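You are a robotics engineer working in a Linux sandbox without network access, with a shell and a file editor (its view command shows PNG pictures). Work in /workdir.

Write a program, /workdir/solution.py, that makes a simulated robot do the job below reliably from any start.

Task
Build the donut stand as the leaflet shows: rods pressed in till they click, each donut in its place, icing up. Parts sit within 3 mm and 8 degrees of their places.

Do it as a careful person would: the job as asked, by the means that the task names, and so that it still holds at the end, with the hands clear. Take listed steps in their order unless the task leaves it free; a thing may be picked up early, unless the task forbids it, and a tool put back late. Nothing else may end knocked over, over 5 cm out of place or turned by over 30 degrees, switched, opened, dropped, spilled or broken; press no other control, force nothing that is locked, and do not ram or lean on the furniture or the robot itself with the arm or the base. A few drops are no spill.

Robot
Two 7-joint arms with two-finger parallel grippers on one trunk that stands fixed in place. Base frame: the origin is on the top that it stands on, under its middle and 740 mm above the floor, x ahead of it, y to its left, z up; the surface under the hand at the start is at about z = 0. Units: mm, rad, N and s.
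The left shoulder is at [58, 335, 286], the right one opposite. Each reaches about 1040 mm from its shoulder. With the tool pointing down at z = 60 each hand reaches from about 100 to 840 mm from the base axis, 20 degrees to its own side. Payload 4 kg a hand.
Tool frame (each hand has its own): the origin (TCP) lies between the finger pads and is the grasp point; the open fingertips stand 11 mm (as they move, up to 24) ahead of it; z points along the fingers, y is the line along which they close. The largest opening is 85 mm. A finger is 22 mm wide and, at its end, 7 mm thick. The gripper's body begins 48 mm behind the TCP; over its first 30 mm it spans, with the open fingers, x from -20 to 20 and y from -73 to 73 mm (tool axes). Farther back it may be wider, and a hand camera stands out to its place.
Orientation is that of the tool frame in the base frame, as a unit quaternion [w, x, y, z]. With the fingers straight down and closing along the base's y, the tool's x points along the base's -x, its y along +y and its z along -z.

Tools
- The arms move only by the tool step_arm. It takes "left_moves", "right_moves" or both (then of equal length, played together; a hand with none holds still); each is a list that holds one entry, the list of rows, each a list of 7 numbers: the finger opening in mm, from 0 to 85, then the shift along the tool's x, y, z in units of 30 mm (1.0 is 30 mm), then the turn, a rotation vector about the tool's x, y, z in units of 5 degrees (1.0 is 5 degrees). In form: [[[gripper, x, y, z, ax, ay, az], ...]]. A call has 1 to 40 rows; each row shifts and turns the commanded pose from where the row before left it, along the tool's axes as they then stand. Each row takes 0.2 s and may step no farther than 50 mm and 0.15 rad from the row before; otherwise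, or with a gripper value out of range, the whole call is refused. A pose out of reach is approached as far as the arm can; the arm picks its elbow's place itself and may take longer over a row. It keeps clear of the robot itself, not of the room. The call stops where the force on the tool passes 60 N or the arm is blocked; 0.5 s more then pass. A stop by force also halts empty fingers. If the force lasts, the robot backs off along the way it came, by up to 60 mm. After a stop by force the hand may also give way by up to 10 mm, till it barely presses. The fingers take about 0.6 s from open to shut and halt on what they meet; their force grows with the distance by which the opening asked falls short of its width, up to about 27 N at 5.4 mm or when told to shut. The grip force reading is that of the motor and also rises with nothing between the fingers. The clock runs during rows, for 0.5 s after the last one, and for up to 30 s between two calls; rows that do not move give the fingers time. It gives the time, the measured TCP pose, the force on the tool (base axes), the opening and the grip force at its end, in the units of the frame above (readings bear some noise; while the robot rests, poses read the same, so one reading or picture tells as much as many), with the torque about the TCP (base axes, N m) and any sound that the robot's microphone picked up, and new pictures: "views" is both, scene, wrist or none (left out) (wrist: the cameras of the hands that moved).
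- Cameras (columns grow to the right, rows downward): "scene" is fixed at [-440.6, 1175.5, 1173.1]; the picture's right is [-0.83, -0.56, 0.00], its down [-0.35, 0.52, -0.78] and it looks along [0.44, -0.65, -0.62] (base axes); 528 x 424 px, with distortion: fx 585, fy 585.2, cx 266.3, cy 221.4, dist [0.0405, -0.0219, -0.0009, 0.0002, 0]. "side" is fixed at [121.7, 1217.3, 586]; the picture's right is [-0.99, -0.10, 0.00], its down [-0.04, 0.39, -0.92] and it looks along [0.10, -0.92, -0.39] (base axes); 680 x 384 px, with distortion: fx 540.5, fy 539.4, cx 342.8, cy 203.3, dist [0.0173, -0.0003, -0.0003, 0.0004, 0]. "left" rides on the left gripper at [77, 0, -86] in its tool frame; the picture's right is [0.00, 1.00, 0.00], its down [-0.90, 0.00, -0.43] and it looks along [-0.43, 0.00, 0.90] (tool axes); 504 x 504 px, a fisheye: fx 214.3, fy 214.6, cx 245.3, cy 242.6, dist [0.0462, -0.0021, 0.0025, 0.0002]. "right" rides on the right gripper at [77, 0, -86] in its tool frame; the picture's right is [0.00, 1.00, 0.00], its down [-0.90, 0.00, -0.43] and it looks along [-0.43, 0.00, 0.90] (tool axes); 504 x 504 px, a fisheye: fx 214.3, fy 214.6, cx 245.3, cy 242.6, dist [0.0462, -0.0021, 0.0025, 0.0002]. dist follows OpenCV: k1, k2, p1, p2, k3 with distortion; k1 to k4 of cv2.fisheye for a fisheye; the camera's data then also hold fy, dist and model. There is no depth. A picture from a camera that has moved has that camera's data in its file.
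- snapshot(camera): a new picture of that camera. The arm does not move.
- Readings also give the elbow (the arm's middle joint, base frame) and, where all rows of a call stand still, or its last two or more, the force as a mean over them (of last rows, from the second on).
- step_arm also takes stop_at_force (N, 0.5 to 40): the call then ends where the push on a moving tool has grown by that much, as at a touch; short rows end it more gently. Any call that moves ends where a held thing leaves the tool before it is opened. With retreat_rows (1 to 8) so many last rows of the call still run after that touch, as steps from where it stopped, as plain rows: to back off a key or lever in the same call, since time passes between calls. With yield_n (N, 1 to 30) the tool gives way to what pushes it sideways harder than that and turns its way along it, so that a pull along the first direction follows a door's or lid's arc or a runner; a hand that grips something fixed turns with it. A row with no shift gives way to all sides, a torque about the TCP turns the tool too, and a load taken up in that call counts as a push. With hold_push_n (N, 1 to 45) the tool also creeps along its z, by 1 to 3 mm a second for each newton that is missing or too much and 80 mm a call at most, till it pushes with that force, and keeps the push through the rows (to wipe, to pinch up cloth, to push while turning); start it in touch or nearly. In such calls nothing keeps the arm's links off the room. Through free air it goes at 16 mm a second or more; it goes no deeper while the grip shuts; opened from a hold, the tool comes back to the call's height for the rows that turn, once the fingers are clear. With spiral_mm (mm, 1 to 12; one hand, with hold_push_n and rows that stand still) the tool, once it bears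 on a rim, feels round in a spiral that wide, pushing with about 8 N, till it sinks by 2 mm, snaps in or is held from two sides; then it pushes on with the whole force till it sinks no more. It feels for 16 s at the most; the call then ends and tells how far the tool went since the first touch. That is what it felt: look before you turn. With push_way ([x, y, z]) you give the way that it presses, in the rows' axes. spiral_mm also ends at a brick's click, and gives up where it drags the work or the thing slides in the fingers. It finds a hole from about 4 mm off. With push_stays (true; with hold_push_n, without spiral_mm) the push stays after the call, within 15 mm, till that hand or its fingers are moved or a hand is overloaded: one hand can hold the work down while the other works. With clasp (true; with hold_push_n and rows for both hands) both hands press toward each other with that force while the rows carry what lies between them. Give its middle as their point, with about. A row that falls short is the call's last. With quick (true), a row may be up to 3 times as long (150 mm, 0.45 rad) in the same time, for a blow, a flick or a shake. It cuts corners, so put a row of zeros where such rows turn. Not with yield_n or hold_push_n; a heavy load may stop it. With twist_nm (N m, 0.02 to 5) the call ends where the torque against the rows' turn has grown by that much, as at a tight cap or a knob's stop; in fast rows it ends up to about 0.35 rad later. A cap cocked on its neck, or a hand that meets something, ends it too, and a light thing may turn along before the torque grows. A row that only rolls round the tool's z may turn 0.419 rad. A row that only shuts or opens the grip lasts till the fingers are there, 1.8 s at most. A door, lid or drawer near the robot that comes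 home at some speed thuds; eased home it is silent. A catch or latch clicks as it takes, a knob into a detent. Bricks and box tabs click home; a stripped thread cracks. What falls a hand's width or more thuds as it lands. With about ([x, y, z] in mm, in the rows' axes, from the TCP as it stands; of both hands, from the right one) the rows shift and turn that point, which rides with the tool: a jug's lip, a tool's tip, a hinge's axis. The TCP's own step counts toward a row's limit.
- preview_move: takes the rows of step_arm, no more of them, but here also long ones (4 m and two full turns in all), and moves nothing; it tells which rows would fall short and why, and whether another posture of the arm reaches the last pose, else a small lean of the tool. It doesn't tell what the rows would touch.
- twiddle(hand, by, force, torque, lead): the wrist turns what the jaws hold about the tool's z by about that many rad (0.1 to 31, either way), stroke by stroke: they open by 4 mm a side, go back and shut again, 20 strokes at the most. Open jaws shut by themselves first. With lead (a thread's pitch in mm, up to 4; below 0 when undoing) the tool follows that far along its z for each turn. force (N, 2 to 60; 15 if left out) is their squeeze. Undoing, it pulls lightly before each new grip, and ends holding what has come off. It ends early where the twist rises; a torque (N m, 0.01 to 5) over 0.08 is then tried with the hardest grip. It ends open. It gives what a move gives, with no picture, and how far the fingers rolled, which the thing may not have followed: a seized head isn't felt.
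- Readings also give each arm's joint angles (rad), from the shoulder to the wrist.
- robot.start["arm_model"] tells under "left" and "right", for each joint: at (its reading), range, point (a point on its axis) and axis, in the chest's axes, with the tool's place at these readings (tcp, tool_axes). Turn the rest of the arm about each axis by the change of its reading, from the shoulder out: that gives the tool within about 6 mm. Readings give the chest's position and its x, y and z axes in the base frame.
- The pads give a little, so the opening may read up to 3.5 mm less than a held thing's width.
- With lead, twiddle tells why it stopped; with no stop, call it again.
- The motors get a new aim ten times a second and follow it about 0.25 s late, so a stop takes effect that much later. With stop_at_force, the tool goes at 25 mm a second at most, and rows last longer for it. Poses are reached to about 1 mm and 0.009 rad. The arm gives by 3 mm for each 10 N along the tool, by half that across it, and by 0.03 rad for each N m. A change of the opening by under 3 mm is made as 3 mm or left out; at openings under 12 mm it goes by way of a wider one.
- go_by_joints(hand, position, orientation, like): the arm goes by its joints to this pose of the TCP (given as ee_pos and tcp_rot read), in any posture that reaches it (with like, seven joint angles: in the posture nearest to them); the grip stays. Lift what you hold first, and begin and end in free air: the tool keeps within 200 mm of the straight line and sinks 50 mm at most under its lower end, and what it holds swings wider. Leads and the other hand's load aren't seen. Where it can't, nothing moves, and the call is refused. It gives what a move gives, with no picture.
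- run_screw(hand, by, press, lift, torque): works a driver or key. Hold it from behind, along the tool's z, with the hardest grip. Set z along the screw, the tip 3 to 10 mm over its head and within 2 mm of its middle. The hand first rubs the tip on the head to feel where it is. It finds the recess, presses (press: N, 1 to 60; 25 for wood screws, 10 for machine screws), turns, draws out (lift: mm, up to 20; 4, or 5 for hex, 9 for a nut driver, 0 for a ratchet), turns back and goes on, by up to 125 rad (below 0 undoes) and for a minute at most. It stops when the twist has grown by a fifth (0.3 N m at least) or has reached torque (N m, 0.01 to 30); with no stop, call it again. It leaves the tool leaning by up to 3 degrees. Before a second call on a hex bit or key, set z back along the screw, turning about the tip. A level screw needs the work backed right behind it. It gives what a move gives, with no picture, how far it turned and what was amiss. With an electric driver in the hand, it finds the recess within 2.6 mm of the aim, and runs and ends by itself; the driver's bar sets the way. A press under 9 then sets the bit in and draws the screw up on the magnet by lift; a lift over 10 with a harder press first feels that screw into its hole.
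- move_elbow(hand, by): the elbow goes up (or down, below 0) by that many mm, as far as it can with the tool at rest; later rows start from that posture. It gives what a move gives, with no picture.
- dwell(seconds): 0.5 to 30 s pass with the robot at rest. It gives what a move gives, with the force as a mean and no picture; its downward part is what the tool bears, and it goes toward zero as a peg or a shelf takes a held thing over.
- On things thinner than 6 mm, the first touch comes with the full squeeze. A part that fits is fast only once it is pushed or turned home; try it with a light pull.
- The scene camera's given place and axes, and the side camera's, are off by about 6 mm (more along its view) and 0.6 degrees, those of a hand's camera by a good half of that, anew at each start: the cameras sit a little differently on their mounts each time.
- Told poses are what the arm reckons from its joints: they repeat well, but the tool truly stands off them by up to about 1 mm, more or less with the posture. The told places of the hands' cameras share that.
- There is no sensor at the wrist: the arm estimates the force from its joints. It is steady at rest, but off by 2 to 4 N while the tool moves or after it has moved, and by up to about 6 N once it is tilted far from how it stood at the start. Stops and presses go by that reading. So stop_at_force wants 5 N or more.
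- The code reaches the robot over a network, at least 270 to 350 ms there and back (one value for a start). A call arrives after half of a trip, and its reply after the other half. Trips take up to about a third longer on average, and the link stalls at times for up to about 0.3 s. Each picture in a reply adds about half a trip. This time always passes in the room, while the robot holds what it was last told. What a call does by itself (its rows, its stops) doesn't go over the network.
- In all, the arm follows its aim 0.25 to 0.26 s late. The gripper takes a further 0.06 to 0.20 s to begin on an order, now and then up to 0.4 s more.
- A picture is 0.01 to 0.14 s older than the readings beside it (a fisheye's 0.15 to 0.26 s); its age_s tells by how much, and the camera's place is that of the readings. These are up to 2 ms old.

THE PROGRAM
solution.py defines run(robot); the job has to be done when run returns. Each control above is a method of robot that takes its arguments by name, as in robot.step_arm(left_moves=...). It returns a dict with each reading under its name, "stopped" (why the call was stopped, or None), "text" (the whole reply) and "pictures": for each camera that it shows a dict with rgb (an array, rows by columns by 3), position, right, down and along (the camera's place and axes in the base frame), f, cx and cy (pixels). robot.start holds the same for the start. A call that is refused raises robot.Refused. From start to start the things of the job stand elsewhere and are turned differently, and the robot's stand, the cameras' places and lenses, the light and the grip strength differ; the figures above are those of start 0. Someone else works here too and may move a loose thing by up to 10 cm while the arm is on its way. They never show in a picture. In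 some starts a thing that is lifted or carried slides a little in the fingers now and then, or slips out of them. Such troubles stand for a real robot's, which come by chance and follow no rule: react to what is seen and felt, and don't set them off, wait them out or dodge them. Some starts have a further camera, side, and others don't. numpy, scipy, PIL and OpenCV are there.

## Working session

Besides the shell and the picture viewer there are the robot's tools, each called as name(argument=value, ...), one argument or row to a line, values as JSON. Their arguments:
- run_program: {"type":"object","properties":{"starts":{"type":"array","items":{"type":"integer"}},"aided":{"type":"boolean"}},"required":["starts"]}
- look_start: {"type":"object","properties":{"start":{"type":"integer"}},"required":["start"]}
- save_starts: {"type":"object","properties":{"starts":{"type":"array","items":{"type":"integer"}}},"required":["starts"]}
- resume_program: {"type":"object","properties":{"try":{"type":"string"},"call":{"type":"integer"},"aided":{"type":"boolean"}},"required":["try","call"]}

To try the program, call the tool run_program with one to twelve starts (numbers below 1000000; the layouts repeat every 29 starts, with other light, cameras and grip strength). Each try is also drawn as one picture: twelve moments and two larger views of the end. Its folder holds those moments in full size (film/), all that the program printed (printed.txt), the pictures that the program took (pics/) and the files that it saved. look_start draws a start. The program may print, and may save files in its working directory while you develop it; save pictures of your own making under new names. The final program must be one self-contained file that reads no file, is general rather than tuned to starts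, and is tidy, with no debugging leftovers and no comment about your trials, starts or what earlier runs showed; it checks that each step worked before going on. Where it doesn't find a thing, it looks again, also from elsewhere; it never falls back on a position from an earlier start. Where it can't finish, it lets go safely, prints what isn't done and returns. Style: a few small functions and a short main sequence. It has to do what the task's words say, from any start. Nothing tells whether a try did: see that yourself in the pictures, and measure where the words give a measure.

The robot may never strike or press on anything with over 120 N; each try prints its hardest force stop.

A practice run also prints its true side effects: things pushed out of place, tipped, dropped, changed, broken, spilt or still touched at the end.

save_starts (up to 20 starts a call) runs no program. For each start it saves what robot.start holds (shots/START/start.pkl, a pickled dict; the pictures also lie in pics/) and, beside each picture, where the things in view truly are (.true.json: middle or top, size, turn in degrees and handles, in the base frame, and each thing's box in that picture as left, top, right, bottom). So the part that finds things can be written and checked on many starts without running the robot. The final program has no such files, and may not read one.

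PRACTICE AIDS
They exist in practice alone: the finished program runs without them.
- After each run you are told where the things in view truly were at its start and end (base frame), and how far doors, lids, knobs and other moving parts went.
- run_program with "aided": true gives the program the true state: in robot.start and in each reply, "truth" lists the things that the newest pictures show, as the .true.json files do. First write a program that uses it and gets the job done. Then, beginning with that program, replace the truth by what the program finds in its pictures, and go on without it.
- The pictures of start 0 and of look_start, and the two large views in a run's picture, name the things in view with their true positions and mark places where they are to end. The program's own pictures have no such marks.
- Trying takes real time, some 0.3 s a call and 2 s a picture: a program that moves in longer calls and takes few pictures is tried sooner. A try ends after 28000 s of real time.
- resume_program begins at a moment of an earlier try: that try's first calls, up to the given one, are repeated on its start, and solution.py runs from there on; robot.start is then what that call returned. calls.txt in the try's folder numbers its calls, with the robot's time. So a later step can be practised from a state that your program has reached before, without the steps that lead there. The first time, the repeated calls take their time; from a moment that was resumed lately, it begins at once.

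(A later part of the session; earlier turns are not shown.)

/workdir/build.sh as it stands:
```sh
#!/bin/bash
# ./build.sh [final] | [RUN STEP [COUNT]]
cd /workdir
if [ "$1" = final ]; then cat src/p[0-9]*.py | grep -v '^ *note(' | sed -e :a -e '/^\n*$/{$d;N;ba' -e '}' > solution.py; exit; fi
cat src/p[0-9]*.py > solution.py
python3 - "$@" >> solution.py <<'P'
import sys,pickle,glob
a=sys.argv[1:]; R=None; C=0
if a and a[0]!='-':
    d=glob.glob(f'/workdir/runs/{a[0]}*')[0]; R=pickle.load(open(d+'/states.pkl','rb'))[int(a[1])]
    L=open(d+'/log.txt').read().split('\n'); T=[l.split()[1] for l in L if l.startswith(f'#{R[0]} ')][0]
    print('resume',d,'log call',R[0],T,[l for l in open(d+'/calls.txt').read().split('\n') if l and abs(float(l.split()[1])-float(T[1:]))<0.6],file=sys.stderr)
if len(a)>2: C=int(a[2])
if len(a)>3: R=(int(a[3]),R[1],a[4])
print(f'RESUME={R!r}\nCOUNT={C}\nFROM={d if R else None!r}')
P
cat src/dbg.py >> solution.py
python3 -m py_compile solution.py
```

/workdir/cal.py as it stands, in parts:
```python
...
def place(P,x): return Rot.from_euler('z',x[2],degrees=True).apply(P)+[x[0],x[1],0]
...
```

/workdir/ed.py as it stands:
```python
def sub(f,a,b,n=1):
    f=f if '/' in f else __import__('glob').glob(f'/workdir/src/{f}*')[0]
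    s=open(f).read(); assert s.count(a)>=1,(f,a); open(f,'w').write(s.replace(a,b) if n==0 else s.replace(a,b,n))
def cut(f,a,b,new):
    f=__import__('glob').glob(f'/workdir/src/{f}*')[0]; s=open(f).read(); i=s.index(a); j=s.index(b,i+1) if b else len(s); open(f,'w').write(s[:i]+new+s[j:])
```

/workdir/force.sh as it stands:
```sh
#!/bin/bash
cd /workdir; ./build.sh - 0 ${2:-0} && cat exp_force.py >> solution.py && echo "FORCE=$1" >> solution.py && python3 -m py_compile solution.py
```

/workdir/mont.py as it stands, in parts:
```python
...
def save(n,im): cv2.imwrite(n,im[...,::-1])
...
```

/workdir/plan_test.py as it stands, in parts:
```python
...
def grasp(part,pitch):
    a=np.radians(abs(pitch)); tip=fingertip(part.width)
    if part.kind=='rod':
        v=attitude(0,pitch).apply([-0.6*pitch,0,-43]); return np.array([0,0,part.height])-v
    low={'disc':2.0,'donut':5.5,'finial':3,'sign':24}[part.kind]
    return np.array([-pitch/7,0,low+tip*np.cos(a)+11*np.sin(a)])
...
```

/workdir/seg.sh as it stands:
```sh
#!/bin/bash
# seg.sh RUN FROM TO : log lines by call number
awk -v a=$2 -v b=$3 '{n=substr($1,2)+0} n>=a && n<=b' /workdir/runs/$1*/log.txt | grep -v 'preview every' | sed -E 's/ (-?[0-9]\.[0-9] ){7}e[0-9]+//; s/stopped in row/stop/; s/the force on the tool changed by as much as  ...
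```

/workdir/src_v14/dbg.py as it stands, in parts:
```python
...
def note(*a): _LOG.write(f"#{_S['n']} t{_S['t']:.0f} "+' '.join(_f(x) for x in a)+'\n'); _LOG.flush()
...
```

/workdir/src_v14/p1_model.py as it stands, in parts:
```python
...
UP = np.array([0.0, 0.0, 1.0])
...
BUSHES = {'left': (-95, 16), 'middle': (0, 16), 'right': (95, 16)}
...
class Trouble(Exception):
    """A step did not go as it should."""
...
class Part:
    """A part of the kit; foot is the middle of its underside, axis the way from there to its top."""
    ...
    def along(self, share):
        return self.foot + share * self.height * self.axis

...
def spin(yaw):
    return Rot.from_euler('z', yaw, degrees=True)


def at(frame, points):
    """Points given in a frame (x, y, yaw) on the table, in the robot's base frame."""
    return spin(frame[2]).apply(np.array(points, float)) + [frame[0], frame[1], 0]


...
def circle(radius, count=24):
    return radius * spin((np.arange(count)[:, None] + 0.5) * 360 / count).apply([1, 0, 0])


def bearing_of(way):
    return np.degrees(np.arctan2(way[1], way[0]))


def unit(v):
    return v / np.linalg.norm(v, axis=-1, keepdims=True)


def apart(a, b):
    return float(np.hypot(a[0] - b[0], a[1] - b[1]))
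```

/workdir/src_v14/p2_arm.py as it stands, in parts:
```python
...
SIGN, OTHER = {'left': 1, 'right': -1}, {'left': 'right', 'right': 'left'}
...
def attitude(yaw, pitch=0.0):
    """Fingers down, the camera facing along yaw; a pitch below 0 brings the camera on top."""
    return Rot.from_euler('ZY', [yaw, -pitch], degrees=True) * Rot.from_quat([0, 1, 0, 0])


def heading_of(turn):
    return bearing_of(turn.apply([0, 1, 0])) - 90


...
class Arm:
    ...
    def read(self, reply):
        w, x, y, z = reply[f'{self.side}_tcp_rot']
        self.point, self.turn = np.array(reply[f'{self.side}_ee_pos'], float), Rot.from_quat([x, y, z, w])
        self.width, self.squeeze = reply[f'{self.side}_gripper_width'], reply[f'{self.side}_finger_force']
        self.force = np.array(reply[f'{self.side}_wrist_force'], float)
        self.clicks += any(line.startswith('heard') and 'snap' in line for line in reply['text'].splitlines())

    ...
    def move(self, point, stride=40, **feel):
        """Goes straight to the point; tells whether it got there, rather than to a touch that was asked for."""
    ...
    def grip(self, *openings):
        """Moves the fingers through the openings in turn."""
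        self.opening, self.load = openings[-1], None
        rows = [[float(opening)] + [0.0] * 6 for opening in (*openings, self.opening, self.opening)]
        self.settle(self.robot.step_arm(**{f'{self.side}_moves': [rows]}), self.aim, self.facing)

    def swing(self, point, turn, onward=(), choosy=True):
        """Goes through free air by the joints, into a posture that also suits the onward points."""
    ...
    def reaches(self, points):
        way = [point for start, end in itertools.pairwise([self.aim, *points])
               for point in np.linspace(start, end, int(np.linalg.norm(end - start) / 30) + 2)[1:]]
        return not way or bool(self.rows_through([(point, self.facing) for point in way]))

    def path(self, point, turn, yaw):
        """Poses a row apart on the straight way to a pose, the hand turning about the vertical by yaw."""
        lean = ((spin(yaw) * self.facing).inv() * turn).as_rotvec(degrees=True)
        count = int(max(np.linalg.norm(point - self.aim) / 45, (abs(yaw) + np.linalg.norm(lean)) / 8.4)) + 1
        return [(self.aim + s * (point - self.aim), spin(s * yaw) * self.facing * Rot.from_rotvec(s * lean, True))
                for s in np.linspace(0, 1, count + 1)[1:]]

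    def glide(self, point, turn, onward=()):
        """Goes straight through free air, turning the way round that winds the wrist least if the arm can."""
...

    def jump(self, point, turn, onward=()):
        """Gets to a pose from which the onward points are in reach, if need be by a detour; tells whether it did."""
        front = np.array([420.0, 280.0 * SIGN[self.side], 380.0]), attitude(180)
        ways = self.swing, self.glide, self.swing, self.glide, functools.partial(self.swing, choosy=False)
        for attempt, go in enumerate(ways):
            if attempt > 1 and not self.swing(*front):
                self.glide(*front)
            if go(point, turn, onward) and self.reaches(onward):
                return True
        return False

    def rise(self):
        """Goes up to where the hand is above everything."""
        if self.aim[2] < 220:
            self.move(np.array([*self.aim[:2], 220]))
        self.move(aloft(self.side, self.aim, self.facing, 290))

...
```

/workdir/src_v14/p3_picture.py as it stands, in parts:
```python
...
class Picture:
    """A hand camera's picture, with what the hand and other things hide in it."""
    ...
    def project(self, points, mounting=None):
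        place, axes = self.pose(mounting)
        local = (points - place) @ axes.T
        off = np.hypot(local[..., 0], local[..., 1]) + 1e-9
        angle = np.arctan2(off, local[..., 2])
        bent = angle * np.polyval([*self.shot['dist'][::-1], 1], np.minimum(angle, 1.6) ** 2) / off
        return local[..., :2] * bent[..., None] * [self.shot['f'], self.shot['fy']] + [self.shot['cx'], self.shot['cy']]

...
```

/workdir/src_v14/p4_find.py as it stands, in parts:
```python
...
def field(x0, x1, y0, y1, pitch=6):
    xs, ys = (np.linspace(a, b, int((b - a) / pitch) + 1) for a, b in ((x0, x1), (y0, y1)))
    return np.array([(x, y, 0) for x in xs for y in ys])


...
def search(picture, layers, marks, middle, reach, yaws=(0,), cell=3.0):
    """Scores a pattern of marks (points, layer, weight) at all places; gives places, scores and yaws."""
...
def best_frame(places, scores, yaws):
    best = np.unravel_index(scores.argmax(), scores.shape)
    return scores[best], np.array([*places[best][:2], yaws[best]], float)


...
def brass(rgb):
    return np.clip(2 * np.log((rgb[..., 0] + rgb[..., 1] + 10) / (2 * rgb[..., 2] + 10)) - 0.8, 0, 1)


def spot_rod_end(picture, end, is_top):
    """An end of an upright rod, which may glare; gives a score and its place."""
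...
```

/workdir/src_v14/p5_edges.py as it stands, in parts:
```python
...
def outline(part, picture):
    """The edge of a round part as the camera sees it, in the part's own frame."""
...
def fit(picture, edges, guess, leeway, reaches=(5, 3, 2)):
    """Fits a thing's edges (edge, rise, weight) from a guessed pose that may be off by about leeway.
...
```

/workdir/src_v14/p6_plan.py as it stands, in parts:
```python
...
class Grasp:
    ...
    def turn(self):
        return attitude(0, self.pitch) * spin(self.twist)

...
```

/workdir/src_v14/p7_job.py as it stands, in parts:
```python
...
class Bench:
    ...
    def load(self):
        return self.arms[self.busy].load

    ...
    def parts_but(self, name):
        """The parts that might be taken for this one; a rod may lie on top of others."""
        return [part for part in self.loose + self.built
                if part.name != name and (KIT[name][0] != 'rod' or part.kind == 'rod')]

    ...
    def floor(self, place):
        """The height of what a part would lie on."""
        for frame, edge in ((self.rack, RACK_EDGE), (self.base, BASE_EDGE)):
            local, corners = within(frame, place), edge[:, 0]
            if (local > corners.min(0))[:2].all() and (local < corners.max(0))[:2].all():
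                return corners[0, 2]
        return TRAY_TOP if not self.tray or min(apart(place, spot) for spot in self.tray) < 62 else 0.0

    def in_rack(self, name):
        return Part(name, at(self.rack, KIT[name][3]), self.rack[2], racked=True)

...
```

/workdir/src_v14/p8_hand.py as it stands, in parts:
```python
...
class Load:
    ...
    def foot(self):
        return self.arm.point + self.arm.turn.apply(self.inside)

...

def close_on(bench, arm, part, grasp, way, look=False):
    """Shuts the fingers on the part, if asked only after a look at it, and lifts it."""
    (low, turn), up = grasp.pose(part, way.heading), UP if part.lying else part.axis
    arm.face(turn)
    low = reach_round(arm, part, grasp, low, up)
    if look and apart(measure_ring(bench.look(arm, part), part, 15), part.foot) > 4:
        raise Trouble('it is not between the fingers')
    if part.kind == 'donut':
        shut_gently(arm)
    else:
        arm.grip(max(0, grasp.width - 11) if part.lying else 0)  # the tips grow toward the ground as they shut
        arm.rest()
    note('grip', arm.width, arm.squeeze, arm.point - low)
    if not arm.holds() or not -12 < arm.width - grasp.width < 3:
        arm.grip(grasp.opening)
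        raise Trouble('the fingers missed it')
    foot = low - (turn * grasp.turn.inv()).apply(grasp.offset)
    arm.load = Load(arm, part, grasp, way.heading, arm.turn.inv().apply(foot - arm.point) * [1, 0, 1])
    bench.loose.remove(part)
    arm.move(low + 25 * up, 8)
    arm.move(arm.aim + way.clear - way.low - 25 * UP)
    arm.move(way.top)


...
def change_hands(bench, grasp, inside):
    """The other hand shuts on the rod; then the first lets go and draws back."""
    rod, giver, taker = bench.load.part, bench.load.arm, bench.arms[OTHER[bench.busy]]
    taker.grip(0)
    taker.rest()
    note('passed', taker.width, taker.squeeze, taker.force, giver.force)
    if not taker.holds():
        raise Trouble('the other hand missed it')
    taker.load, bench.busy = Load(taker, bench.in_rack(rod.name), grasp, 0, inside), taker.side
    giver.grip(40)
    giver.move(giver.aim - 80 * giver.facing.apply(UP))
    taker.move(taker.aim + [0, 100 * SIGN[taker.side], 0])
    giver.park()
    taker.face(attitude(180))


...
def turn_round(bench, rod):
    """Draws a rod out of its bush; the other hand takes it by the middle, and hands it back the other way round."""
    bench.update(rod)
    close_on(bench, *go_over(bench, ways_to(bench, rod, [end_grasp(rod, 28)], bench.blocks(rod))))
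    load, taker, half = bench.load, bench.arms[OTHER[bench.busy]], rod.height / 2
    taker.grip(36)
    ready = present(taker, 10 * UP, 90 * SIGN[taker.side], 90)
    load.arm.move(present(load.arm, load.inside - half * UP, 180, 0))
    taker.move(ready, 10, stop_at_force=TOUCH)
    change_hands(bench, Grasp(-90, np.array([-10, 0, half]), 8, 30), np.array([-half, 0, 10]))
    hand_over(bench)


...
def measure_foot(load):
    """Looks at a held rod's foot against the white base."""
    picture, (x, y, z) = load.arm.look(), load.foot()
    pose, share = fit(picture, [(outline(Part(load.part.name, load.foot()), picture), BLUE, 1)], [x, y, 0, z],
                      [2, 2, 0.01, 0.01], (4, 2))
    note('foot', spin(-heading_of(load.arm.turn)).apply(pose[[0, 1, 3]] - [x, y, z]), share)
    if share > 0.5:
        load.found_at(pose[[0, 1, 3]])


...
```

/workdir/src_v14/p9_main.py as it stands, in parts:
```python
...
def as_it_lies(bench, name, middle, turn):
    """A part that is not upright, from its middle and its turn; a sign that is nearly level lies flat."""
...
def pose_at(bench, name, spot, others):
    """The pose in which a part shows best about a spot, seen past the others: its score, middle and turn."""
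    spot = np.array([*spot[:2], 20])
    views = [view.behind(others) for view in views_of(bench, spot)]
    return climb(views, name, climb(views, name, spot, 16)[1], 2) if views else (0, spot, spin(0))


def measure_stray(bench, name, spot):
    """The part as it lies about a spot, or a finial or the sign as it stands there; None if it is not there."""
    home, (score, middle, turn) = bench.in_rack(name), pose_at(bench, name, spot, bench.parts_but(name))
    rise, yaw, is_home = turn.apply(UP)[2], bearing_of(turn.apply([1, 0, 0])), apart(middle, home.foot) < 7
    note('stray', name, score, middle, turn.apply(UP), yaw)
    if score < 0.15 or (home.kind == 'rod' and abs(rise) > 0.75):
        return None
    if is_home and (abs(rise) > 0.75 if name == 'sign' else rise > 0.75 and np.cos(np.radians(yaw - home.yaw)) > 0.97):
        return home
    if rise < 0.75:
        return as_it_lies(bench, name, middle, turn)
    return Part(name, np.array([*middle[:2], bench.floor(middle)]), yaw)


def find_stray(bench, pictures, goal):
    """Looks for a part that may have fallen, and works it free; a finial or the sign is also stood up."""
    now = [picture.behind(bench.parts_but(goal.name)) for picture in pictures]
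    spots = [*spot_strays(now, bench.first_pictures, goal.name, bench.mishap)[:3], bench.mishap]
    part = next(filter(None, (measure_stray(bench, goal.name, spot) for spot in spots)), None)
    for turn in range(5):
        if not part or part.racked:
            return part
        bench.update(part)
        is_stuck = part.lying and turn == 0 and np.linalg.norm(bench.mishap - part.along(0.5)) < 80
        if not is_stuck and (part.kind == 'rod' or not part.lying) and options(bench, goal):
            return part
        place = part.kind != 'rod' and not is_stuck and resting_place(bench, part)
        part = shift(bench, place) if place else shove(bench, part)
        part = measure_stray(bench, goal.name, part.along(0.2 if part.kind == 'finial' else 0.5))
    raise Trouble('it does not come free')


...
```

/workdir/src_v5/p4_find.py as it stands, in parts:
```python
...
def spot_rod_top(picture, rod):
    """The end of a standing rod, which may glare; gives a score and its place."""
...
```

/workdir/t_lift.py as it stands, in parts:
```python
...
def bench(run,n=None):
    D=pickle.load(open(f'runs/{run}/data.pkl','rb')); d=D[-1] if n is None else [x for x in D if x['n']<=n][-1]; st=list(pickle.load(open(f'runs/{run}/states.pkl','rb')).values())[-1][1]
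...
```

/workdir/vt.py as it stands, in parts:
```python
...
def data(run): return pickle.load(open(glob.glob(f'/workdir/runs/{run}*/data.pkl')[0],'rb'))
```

```bash
cd /workdir && grep -n "spot_rod_end" src/*.py; cat src/p5_*.py | sed -n 1,110p; python3 - <<'EOF'
import glob,re,numpy as np
v=[]
for f in glob.glob('/workdir/runs/0[3-6]*/log.txt'):
    L=open(f).read().split('\n')
    for i,l in enumerate(L[:-2]):
        if re.match(r'#\d+ t\d+ grip ',l) and ' F ' in L[i-1] and ' F ' in L[i+1]:
            a,b=(float(x.split(' F ')[1].split()[2]) for x in (L[i-1],L[i+1])); v.append((b,a,l.split()[3],f[14:26],l.split()[0]))
v.sort(); print(len(v)); [print(x) for x in v[:14]]
print('rods'); [print(x) for x in [x for x in v if 7<float(x[2])<9][:8]]
w=[]
for f in glob.glob('/workdir/runs/0[4-6]*/log.txt'):
    for l in open(f):
        if ' foot [' in l:
            x=[float(q) for q in re.findall(r'-?\d+\.\d+',l)]
            if abs(x[0])>2.5 or x[3]<0.7: w.append((f[14:26],l.split()[0],x))
for x in w: print(x)
EOF
```

```text
src/p4_find.py:89:def spot_rod_end(picture, end, is_top):
src/p8_hand.py:60:    score, top = spot_rod_end(picture, rod.along(1), True)
# ---------------------------------------------------------------- measuring things by their edges


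def round_edge(centre, radius, count=24):
    """An edge as rows of a point, its outward way and its way along."""
    out = circle(1, count)
    return np.stack([centre + radius * out, out, np.cross(UP, out)], 1)


def straight_edge(start, end, out, pitch=4):
    start, end = np.array(start, float), np.array(end, float)
    points = np.linspace(start, end, int(np.linalg.norm(end - start) / pitch) + 3)[1:-1]
    return np.stack(np.broadcast_arrays(points, np.array(out, float), unit(end - start)), 1)


def square_edge(x0, x1, y0, y1, z, pitch=4):
    return np.vstack([straight_edge((x0, y, z), (x1, y, z), (0, s, 0), pitch) for y, s in ((y0, -1), (y1, 1))] +
                     [straight_edge((x, y0, z), (x, y1, z), (s, 0, 0), pitch) for x, s in ((x0, -1), (x1, 1))])


def placed(edge, pose):
    """The edge moved to a pose: x, y, yaw and a rise."""
    moved = edge @ spin(pose[2]).as_matrix().T
    moved[:, 0] += [pose[0], pose[1], pose[3]]
    return moved


def faces_camera(edge, pose, picture):
    """For each point of a slab's top edge, whether the side face under it is turned to the camera."""
    moved = placed(edge, pose)
    return ((picture.pose()[0] - moved[:, 0]) * moved[:, 1]).sum(1) > 0


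def outline(part, picture):
    """The edge of a round part as the camera sees it, in the part's own frame."""
    edge = round_edge([0, 0, 0], 1, 48)
    out = edge[:, 1]
    sight = part.foot + part.width / 2 * out + min(part.height, 22) / 2 * UP - picture.pose()[0]
    normal = unit(out - UP * (out * sight).sum(1, keepdims=True) / sight[:, 2:])
    if part.kind == 'donut':
        bulge = np.array([10.5, 10.5, 13])
        edge[:, 0] = 16 * out + 13 * UP + unit(normal * bulge) * bulge
    elif part.kind == 'rod':
        edge[:, 0] = 3.3 * out
    else:
        edge[:, 0] = part.width / 2 * out + UP * min(part.height, 22) * (normal[:, 2:] > 0)
    edge[:, 1] = normal
    return edge[normal[:, 2] < 0] if part.kind == 'rod' else edge


def trace(picture, edge, reach, rise):
    """Finds the edge in the picture, up to reach pixels across it: pixels, normals, and which are sound.

    Across it, outward, the colours weighted by rise grow; with no rise any change of colour counts."""
    pixels = picture.project(edge[:, 0])
    normals = unit(picture.project(edge[:, 0] + 0.1 * edge[:, 2]) - pixels)[:, ::-1] * [1, -1]
    normals *= np.sign(((picture.project(edge[:, 0] + 0.1 * edge[:, 1]) - pixels) * normals).sum(1))[:, None]
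    steps = np.arange(-reach - 1, reach + 1.1, 0.5)
    rgb, seen = picture.read(pixels[:, None] + steps[:, None] * normals[:, None])
    change = rgb[:, 4:] - rgb[:, :-4]
    change = np.linalg.norm(change, axis=2) / 1.7 if rise is None else change @ rise
    best = change[:, 1:-1].argmax(1) + 1
    before, peak, after = (change[np.arange(len(best)), best + k] for k in (-1, 0, 1))
    offset = steps[best + 2] + 0.25 * (before - after) / np.minimum(before - 2 * peak + after, -1e-6)
    sound = (peak > 14) & (peak >= before) & (peak >= after)
    return pixels + offset[:, None] * normals, normals, sound & seen.all(1), seen.all(1)


def misfit(picture, edge, traced, mounting=None):
    pixels, normals, sound, _ = traced
    return ((picture.project(edge[sound, 0], mounting) - pixels[sound]) * normals[sound]).sum(1)


def fit(picture, edges, guess, leeway, reaches=(5, 3, 2)):
    """Fits a thing's edges (edge, rise, weight) from a guessed pose that may be off by about leeway.

    Gives the pose and the share of the edge in view that was found."""
    guess, leeway = np.array(guess, float), np.array(leeway, float)
    pose, edges = guess, [edge for edge in edges if len(edge[0])]
    for reach in reaches:
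        traces = [trace(picture, placed(edge, pose), reach, rise) for edge, rise, _ in edges]

        def errors(shift):
            return [misfit(picture, placed(edge, guess + shift * leeway), traced) * weight
                    for (edge, _, weight), traced in zip(edges, traces)]

        shift = least_squares(lambda s: np.concatenate([*errors(s), 0.5 * s]), (pose - guess) / leeway,
                              loss='soft_l1' if reach > 2 else 'cauchy', f_scale=0.5, x_scale=1 / leeway).x
        pose = guess + shift * leeway
    found = sum((abs(error) < 0.9 * weight).sum() for error, (_, _, weight) in zip(errors(shift), edges))
    return pose, found / max(sum(traced[3].sum() for traced in traces), 0.2 * sum(len(e[0]) for e in edges))


BRASS_EDGE = np.vstack([square_edge(-38.7, 38.7, SLOT[1] - 6.7, SLOT[1] + 6.7, BASE_TOP, 3)] +
                       [round_edge([*bush, BASE_TOP], 8.3) for bush in BUSHES.values()])
BASE_EDGE = square_edge(-144.2, 144.2, -66.85, 66.85, BASE_TOP, 6)
RACK_EDGE = square_edge(-104.3, 104.3, -138.7, 89.2, RACK_TOP)
RED, GREEN, BLUE = np.eye(3)


def fit_base(picture, guess):
    far_edge = BASE_EDGE[~faces_camera(BASE_EDGE, guess, picture)]
    edges = [(BRASS_EDGE, BLUE, 1), (far_edge, -(RED + GREEN + BLUE) / 3, 0.7)]
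    return fit(picture, edges, guess, [2, 2, 0.5, 1], (4, 2))


def fit_rack(picture, guess):
    edge = RACK_EDGE.copy()
    edge[faces_camera(edge, guess, picture), 0, 2] = 0
    return fit(picture, [(edge, BLUE, 1)], guess, [4, 4, 2, 0.5], (7, 4, 2))
904
(-8.9, 1.5, '7.90', '062_start153', '#311')
(-5.6, 2.9, '70.00', '057_start137', '#1036')
(-4.5, -1.9, '22.80', '055_start125', '#1526')
(-4.5, 7.6, '70.00', '057_start137', '#1159')
(-4.4, 0.1, '22.80', '055_start125', '#654')
(-4.3, -2.6, '53.70', '046_start104', '#251')
(-4.0, -0.8, '6.00', '055_start125', '#1600')
(-4.0, -0.6, '53.20', '059_start146', '#189')
(-4.0, 0.5, '8.00', '055_start124', '#117')
(-4.0, 1.6, '8.00', '059_start148', '#113')
(-3.9, -1.6, '5.90', '057_start137', '#1084')
(-3.9, -1.5, '8.10', '058_start149', '#132')
(-3.9, 0.6, '54.70', '060_start148', '#875')
(-3.9, 0.7, '53.20', '030_start0/l', '#200')
rods
(-8.9, 1.5, '7.90', '062_start153', '#311')
(-4.0, 0.5, '8.00', '055_start124', '#117')
(-4.0, 1.6, '8.00', '059_start148', '#113')
(-3.9, -1.5, '8.10', '058_start149', '#132')
(-3.6, 0.4, '8.10', '057_start144', '#115')
(-3.4, 0.1, '8.00', '058_start146', '#77')
(-3.4, 1.8, '8.00', '053_start119', '#114')
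(-3.2, -1.4, '7.90', '046_start104', '#113')
('058_start145', '#168', [0.55, -0.19, 0.0, 0.62])
('048_start106', '#161', [2.54, 0.56, 0.0, 1.0])
('058_start149', '#147', [-2.75, 0.03, -0.0, 1.0])
('046_start8/l', '#166', [-3.18, -0.25, -0.0, 1.0])
('052_start118', '#240', [-2.63, -1.06, -0.0, 1.0])
('062_start153', '#326', [-5.44, 2.1, -0.0, 0.13])
('059_start146', '#164', [-2.86, -0.55, 0.0, 1.0])
('057_start144', '#307', [2.94, -0.7, 0.0, 1.0])
('062_start156', '#426', [-5.9, 0.2, 0.0, 0.42])
```

```bash
cd /workdir && ./build.sh final && cat > /tmp/t4.py <<'EOF'
import sys,types,glob,re; sys.path.insert(0,'/workdir')
from t_lift import *
from PIL import Image
def picture(d):
    arm=types.SimpleNamespace(point=d['point'],turn=N.Rot.from_quat(d['turn']),width=d['width'],mounting=d['mounting']); return N.Picture(d['pic'],arm),arm
D=pickle.load(open('/workdir/runs/062_start156/data.pkl','rb')); d=[x for x in D if x['n']==426][0]
p,arm=picture(d); foot=np.array([*(arm.point+arm.turn.apply([0,0,arm.point[2]-28]))[:2],28.]); print(arm.point,foot)
h=N.spin(-N.heading_of(arm.turn))
pose=np.array([*foot[:2],0,foot[2]])
for k in range(3):
    pose,share=N.fit(p,[(N.outline(N.Part('short rod',pose[[0,1,3]]),p),N.BLUE,1)],pose,[2,2,.01,.01],(4,2)); print(h.apply(pose[[0,1,3]]-foot),share)
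s,e=N.spot_rod_end(p,foot,False); print(s,h.apply(e-foot))
pose,share=N.fit(p,[(N.outline(N.Part('short rod',e),p),N.BLUE,1)],[*e[:2],0,e[2]],[2,2,.01,.01],(4,2)); print(h.apply(pose[[0,1,3]]-foot),share)
Image.fromarray(d['pic']['rgb']).crop((175,180,315,320)).resize((700,700),Image.BICUBIC).save('/workdir/v/f156.png'); print((p.project(foot[None])-[175,180])*5)
EOF
python3 /tmp/t4.py; ./seg.sh 062_start156 392 426 170 | grep -v "preview\|picture"
```

```text
[308.7  52.7 118.9] [308.51852897  52.70962759  28.        ]
[-5.92550168e+00  2.06237613e-01  2.07513207e-07] 0.4166666666666667
[-6.84824085e+00  3.48198728e-01  4.39311041e-07] 1.0
[-6.85564835e+00  3.42232821e-01  7.31933634e-06] 1.0
0.61585164 [19.78623947 -0.71044184  0.        ]
[ 1.41163134e+01 -1.95247574e+00 -5.99427329e-06] 0.125
[[331.84068436 252.38500578]]
#392 t858  . step r 378.7 -64.8 25.2 F 2.0 -0.7 1.7 w 8.10 35.20 
#393 t860  . dwel r 378.7 -64.8 25.2 F 2.0 -0.7 1.7 w 8.10 34.90 
#393 t860 grip 8.10 34.90 [0.10 0.30 -0.18]
#394 t862  . step r 378.7 -65.1 50.3 F 1.4 1.7 0.7 w 8.10 34.70 
#395 t863  . step r 378.8 -64.9 86.0 F 0.8 0.2 0.8 w 8.10 35.10 
#396 t865  . step r 378.2 -64.9 270.6 F 1.4 -0.2 3.1 w 8.10 34.70 
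#397 t866  . step l 150.0 819.8 349.8 F 1.5 1.7 -0.9 w 0.00 28.40 
#398 t866 REFUSED go_by_joints it found no way there; nothing moved
#400 t873  . step l 427.2 138.3 312.6 F 1.5 2.4 -2.2 w 0.00 28.10 
#402 t878  . go_b r 429.8 -140.0 331.5 F 0.0 1.9 1.2 w 8.10 34.70 
#404 t880  . step r 430.6 -50.8 331.1 F -0.6 1.2 1.3 w 8.10 34.80 
#405 t882  . step l 426.4 48.3 312.7 F 2.8 -1.0 -1.1 w 0.00 28.50 
#406 t887  . step l 427.0 22.5 312.6 F 0.2 0.9 -0.3 w 0.00 28.40 stop 22: force
#406 t887 felt end -0.42 34.30
#407 t888  . step l 424.3 26.8 315.1 F 0.1 0.0 -0.9 w 0.00 28.20 
#408 t890  . step l 424.4 26.7 315.1 F 0.3 0.1 -0.8 w 30.00 0.10 
#409 t892  . step l 423.5 -11.8 315.7 F 1.6 1.6 -1.8 w 30.00 0.10 
#410 t895  . step l 423.6 -11.3 315.2 F 2.4 1.3 -3.4 w 8.10 34.60 
#411 t897  . dwel r 431.0 -53.1 335.3 F 0.4 -1.7 9.4 w 8.10 35.20 
#411 t897 passed 8.10 34.50 [3.00 1.60 -9.50] [-0.60 1.20 1.30]
#412 t899  . step r 431.0 -51.9 331.2 F -0.1 1.1 2.9 w 40.30 0.10 
#413 t901  . step r 430.1 -51.5 411.0 F -0.5 -0.1 2.2 w 40.30 0.10 
#414 t903  . step l 423.8 88.1 315.8 F 1.6 -0.9 -2.1 w 8.10 35.20 
#415 t909  . go_b r 149.4 -820.3 349.6 F 2.4 1.4 1.6 w 40.30 0.00 
#416 t912  . step l 424.2 87.5 315.2 F -0.2 0.4 -1.4 w 8.10 35.20 
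#416 t912 set 320 0.44
#417 t921  . go_b l 308.0 36.7 309.1 F 0.8 1.3 -3.2 w 8.10 34.80 
#419 t923  . step l 307.9 36.4 264.5 F 3.0 2.2 -1.0 w 8.10 35.00 
#420 t924  . step l 308.3 36.7 168.6 F 0.2 2.2 -2.1 w 8.10 34.80 
#421 t924 base [-0.53 0.85 0.00] 1.00
#422 t926  . step l 308.3 36.6 168.4 F 0.1 2.3 -2.1 w 8.10 34.90 
#423 t927  . step l 308.8 52.5 141.1 F 0.7 0.8 -1.1 w 8.10 34.70 
#424 t933  . step l 309.5 52.4 114.6 F 1.2 2.2 -0.8 w 8.10 35.20 stop 26: force
#424 t933 touch [0.28 -0.14 1.06] [1.20 2.20 -0.80]
#425 t934  . step l 308.7 52.7 118.9 F 1.4 0.5 -2.7 w 8.10 34.50 
#426 t934 foot [-5.90 0.20 0.00] 0.42
```

View /workdir/v/f156.png

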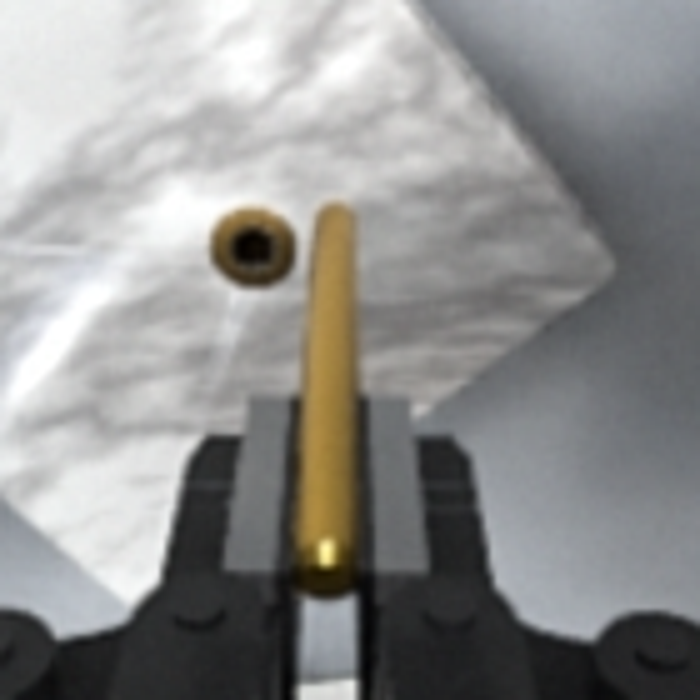

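```bash
cd /workdir && python3 - <<'EOF'
from ed import *
# withdraw
cut('p2','    def jump(','    def rise(','''    def withdraw(self):
        """Goes to its own side of the robot's front."""
        front = np.array([420.0, 280.0 * SIGN[self.side], 380.0]), attitude(180)
        if not self.swing(*front):
            self.glide(*front)

    def jump(self, point, turn, onward=()):
        """Gets to a pose from which the onward points are in reach, if need be by a detour; tells whether it did."""
        ways = self.swing, self.glide, self.swing, self.glide, functools.partial(self.swing, choosy=False)
        for attempt, go in enumerate(ways):
            if attempt > 1:
                self.withdraw()
            if go(point, turn, onward) and self.reaches(onward):
                return True
        return False

''')
sub('p8',"""    taker.grip(0)
    out, ready""","""    giver.withdraw()
    taker.grip(0)
    out, ready""")
sub('p8',"""    taker.grip(36)
""","""    load.arm.withdraw()
    taker.grip(36)
""")
# lift
sub('p8',"""    bench.loose.remove(part)
    arm.move(low + 25 * up, 8)
    arm.move(arm.aim + way.clear - way.low - 25 * UP)
    arm.move(way.top)
""","""    bench.loose.remove(part)
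    lift(arm.load, way)
""")
sub('p8','def close_on(','''def lift(load, way):
    """Takes the load up to the way's top; a rod that leans is righted first, so that it does not jam in its hole."""
    arm, part = load.arm, load.part
    if part.kind == 'rod' and not part.lying and part.axis[2] < 1:
        arm.glide(part.foot + 8 * (part.axis - UP) - way.turn.apply(load.inside), way.turn)
    low = arm.aim
    arm.move(low + 25 * UP, 8)
    if arm.force[2] < -6.5:
        arm.move(low, 8)
        arm.grip(load.grasp.opening)
        raise Trouble('something heavy hangs on it')
    arm.move(low + way.clear - way.low)
    arm.move(way.top)


def close_on(''')
sub('p8',"""                      [2, 2, 0.01, 0.01], (4, 2))""","""                      [2, 2, 0.01, 0.01], (4, 4, 2))""")
sub('p8',"spot_rod_end(picture, rod.along(1), True)","spot_rod_top(picture, rod.along(1))")
cut('p4','def spot_rod_end(',None,'''def spot_rod_top(picture, top):
    """The top of a standing rod, which may glare; gives a score and its place."""
    def layers(rgb, seen):
        return [np.where(seen, np.maximum(brass(rgb), np.clip((rgb[..., 1] - 215) / 30, 0, 0.8)), 0.2)]

    tip, out = circle(1, 16)[circle(1, 16)[:, 0] > 0], top - picture.pose()[0]
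    sides = np.vstack([field(-16, 0, y, y, 1) for y in (-5.5, 5.5)])
    marks = [(field(-16, 0, -2.5, 2.5, 1), 0, 0.65), (sides, 0, -0.65), (2.5 * tip, 0, 0.35), (5.5 * tip, 0, -0.35)]
    score, frame = best_frame(*search(picture, layers, marks, top, 22, bearing_of(out) + np.arange(-30, 31, 10), 0.7))
    return score, np.array([*frame[:2], top[2]]) + unit(out * [1, 1, 0])


''')
cut('p9','def measure_stray(','def find_stray(','''def measure_stray(bench, name, spot):
    """The part as it lies or stands about a spot; None if it is not there, or is a rod in a hole."""
    home, (score, middle, turn) = bench.in_rack(name), pose_at(bench, name, spot, bench.parts_but(name))
    rise, yaw, is_home = turn.apply(UP)[2], bearing_of(turn.apply([1, 0, 0])), apart(middle, home.foot) < 7
    note('stray', name, score, middle, turn.apply(UP), yaw)
    standing = Part(name, np.array([*middle[:2], bench.floor(middle)]), yaw)
    if home.kind == 'rod' and abs(rise) > 0.75:
        holes = [home.foot, *(at(bench.base, [*bush, 0]) for bush in BUSHES.values())]
        return standing if score > 0 and abs(rise) > 0.998 and all(apart(middle, hole) > 5 for hole in holes) else None
    if score < 0.15:
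        return None
    if is_home and (abs(rise) > 0.75 if name == 'sign' else rise > 0.75 and np.cos(np.radians(yaw - home.yaw)) > 0.97):
        return home
    return as_it_lies(bench, name, middle, turn) if rise < 0.75 else standing


''')
EOF
grep -n "def close_on" -A24 src/p8*.py; tail -c 200 src/p4*.py | od -c | tail -3; tail -c 100 src_v14/p4*.py | od -c | tail -3
```

```text
122:def close_on(bench, arm, part, grasp, way, look=False):
123-    """Shuts the fingers on the part, if asked only after a look at it, and lifts it."""
124-    (low, turn), up = grasp.pose(part, way.heading), UP if part.lying else part.axis
125-    arm.face(turn)
126-    low = reach_round(arm, part, grasp, low, up)
127-    if look and apart(measure_ring(bench.look(arm, part), part, 15), part.foot) > 4:
128-        raise Trouble('it is not between the fingers')
129-    if part.kind == 'donut':
130-        shut_gently(arm)
131-    else:
132-        arm.grip(max(0, grasp.width - 11) if part.lying else 0)  # the tips grow toward the ground as they shut
133-        arm.rest()
134-    note('grip', arm.width, arm.squeeze, arm.point - low)
135-    if not arm.holds() or not -12 < arm.width - grasp.width < 3:
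136-        arm.grip(grasp.opening)
137-        raise Trouble('the fingers missed it')
138-    foot = low - (turn * grasp.turn.inv()).apply(grasp.offset)
139-    arm.load = Load(arm, part, grasp, way.heading, arm.turn.inv().apply(foot - arm.point) * [1, 0, 1])
140-    bench.loose.remove(part)
141-    lift(arm.load, way)
142-
143-
144-def go_over(bench, choices):
145-    """Brings an open hand over a part by the cheapest choice that the arm can do; gives arm, part, grasp and way."""
146-    for _, side, part, grasp, way in sorted(choices, key=lambda choice: choice[0])[:6]:
0000260   u   n   i   t   (   o   u   t       *       [   1   ,       1
0000300   ,       0   ]   )  \n  \n  \n
0000310
0000120   ,       1   ,       0   ]   )       *       i   s   _   t   o
0000140   p  \n  \n  \n
0000144
```

```bash
cd /workdir && ./build.sh final && python3 lint.py; sed -i 's/s,e=N.spot_rod_end.*//; /outline(N.Part(.short rod.,e)/d; s/(4,2)); print(h.apply(pose/(4,4,2)); print(h.apply(pose/' /tmp/t4.py; python3 /tmp/t4.py; ./force.sh "{'short rod':1,'medium rod':1,'long rod':1}" 3
```

```text
BIG resting_place 25
unused top []
undefined set()
1853 lines
[308.7  52.7 118.9] [308.51852897  52.70962759  28.        ]
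[-6.89539638e+00  3.33496377e-01  4.08271395e-06] 1.0
[-6.84987832e+00  3.39681598e-01  1.12403108e-05] 1.0
[-6.86588599e+00  3.63992055e-01  1.82660966e-05] 1.0
[[331.84068436 252.38500578]]
```

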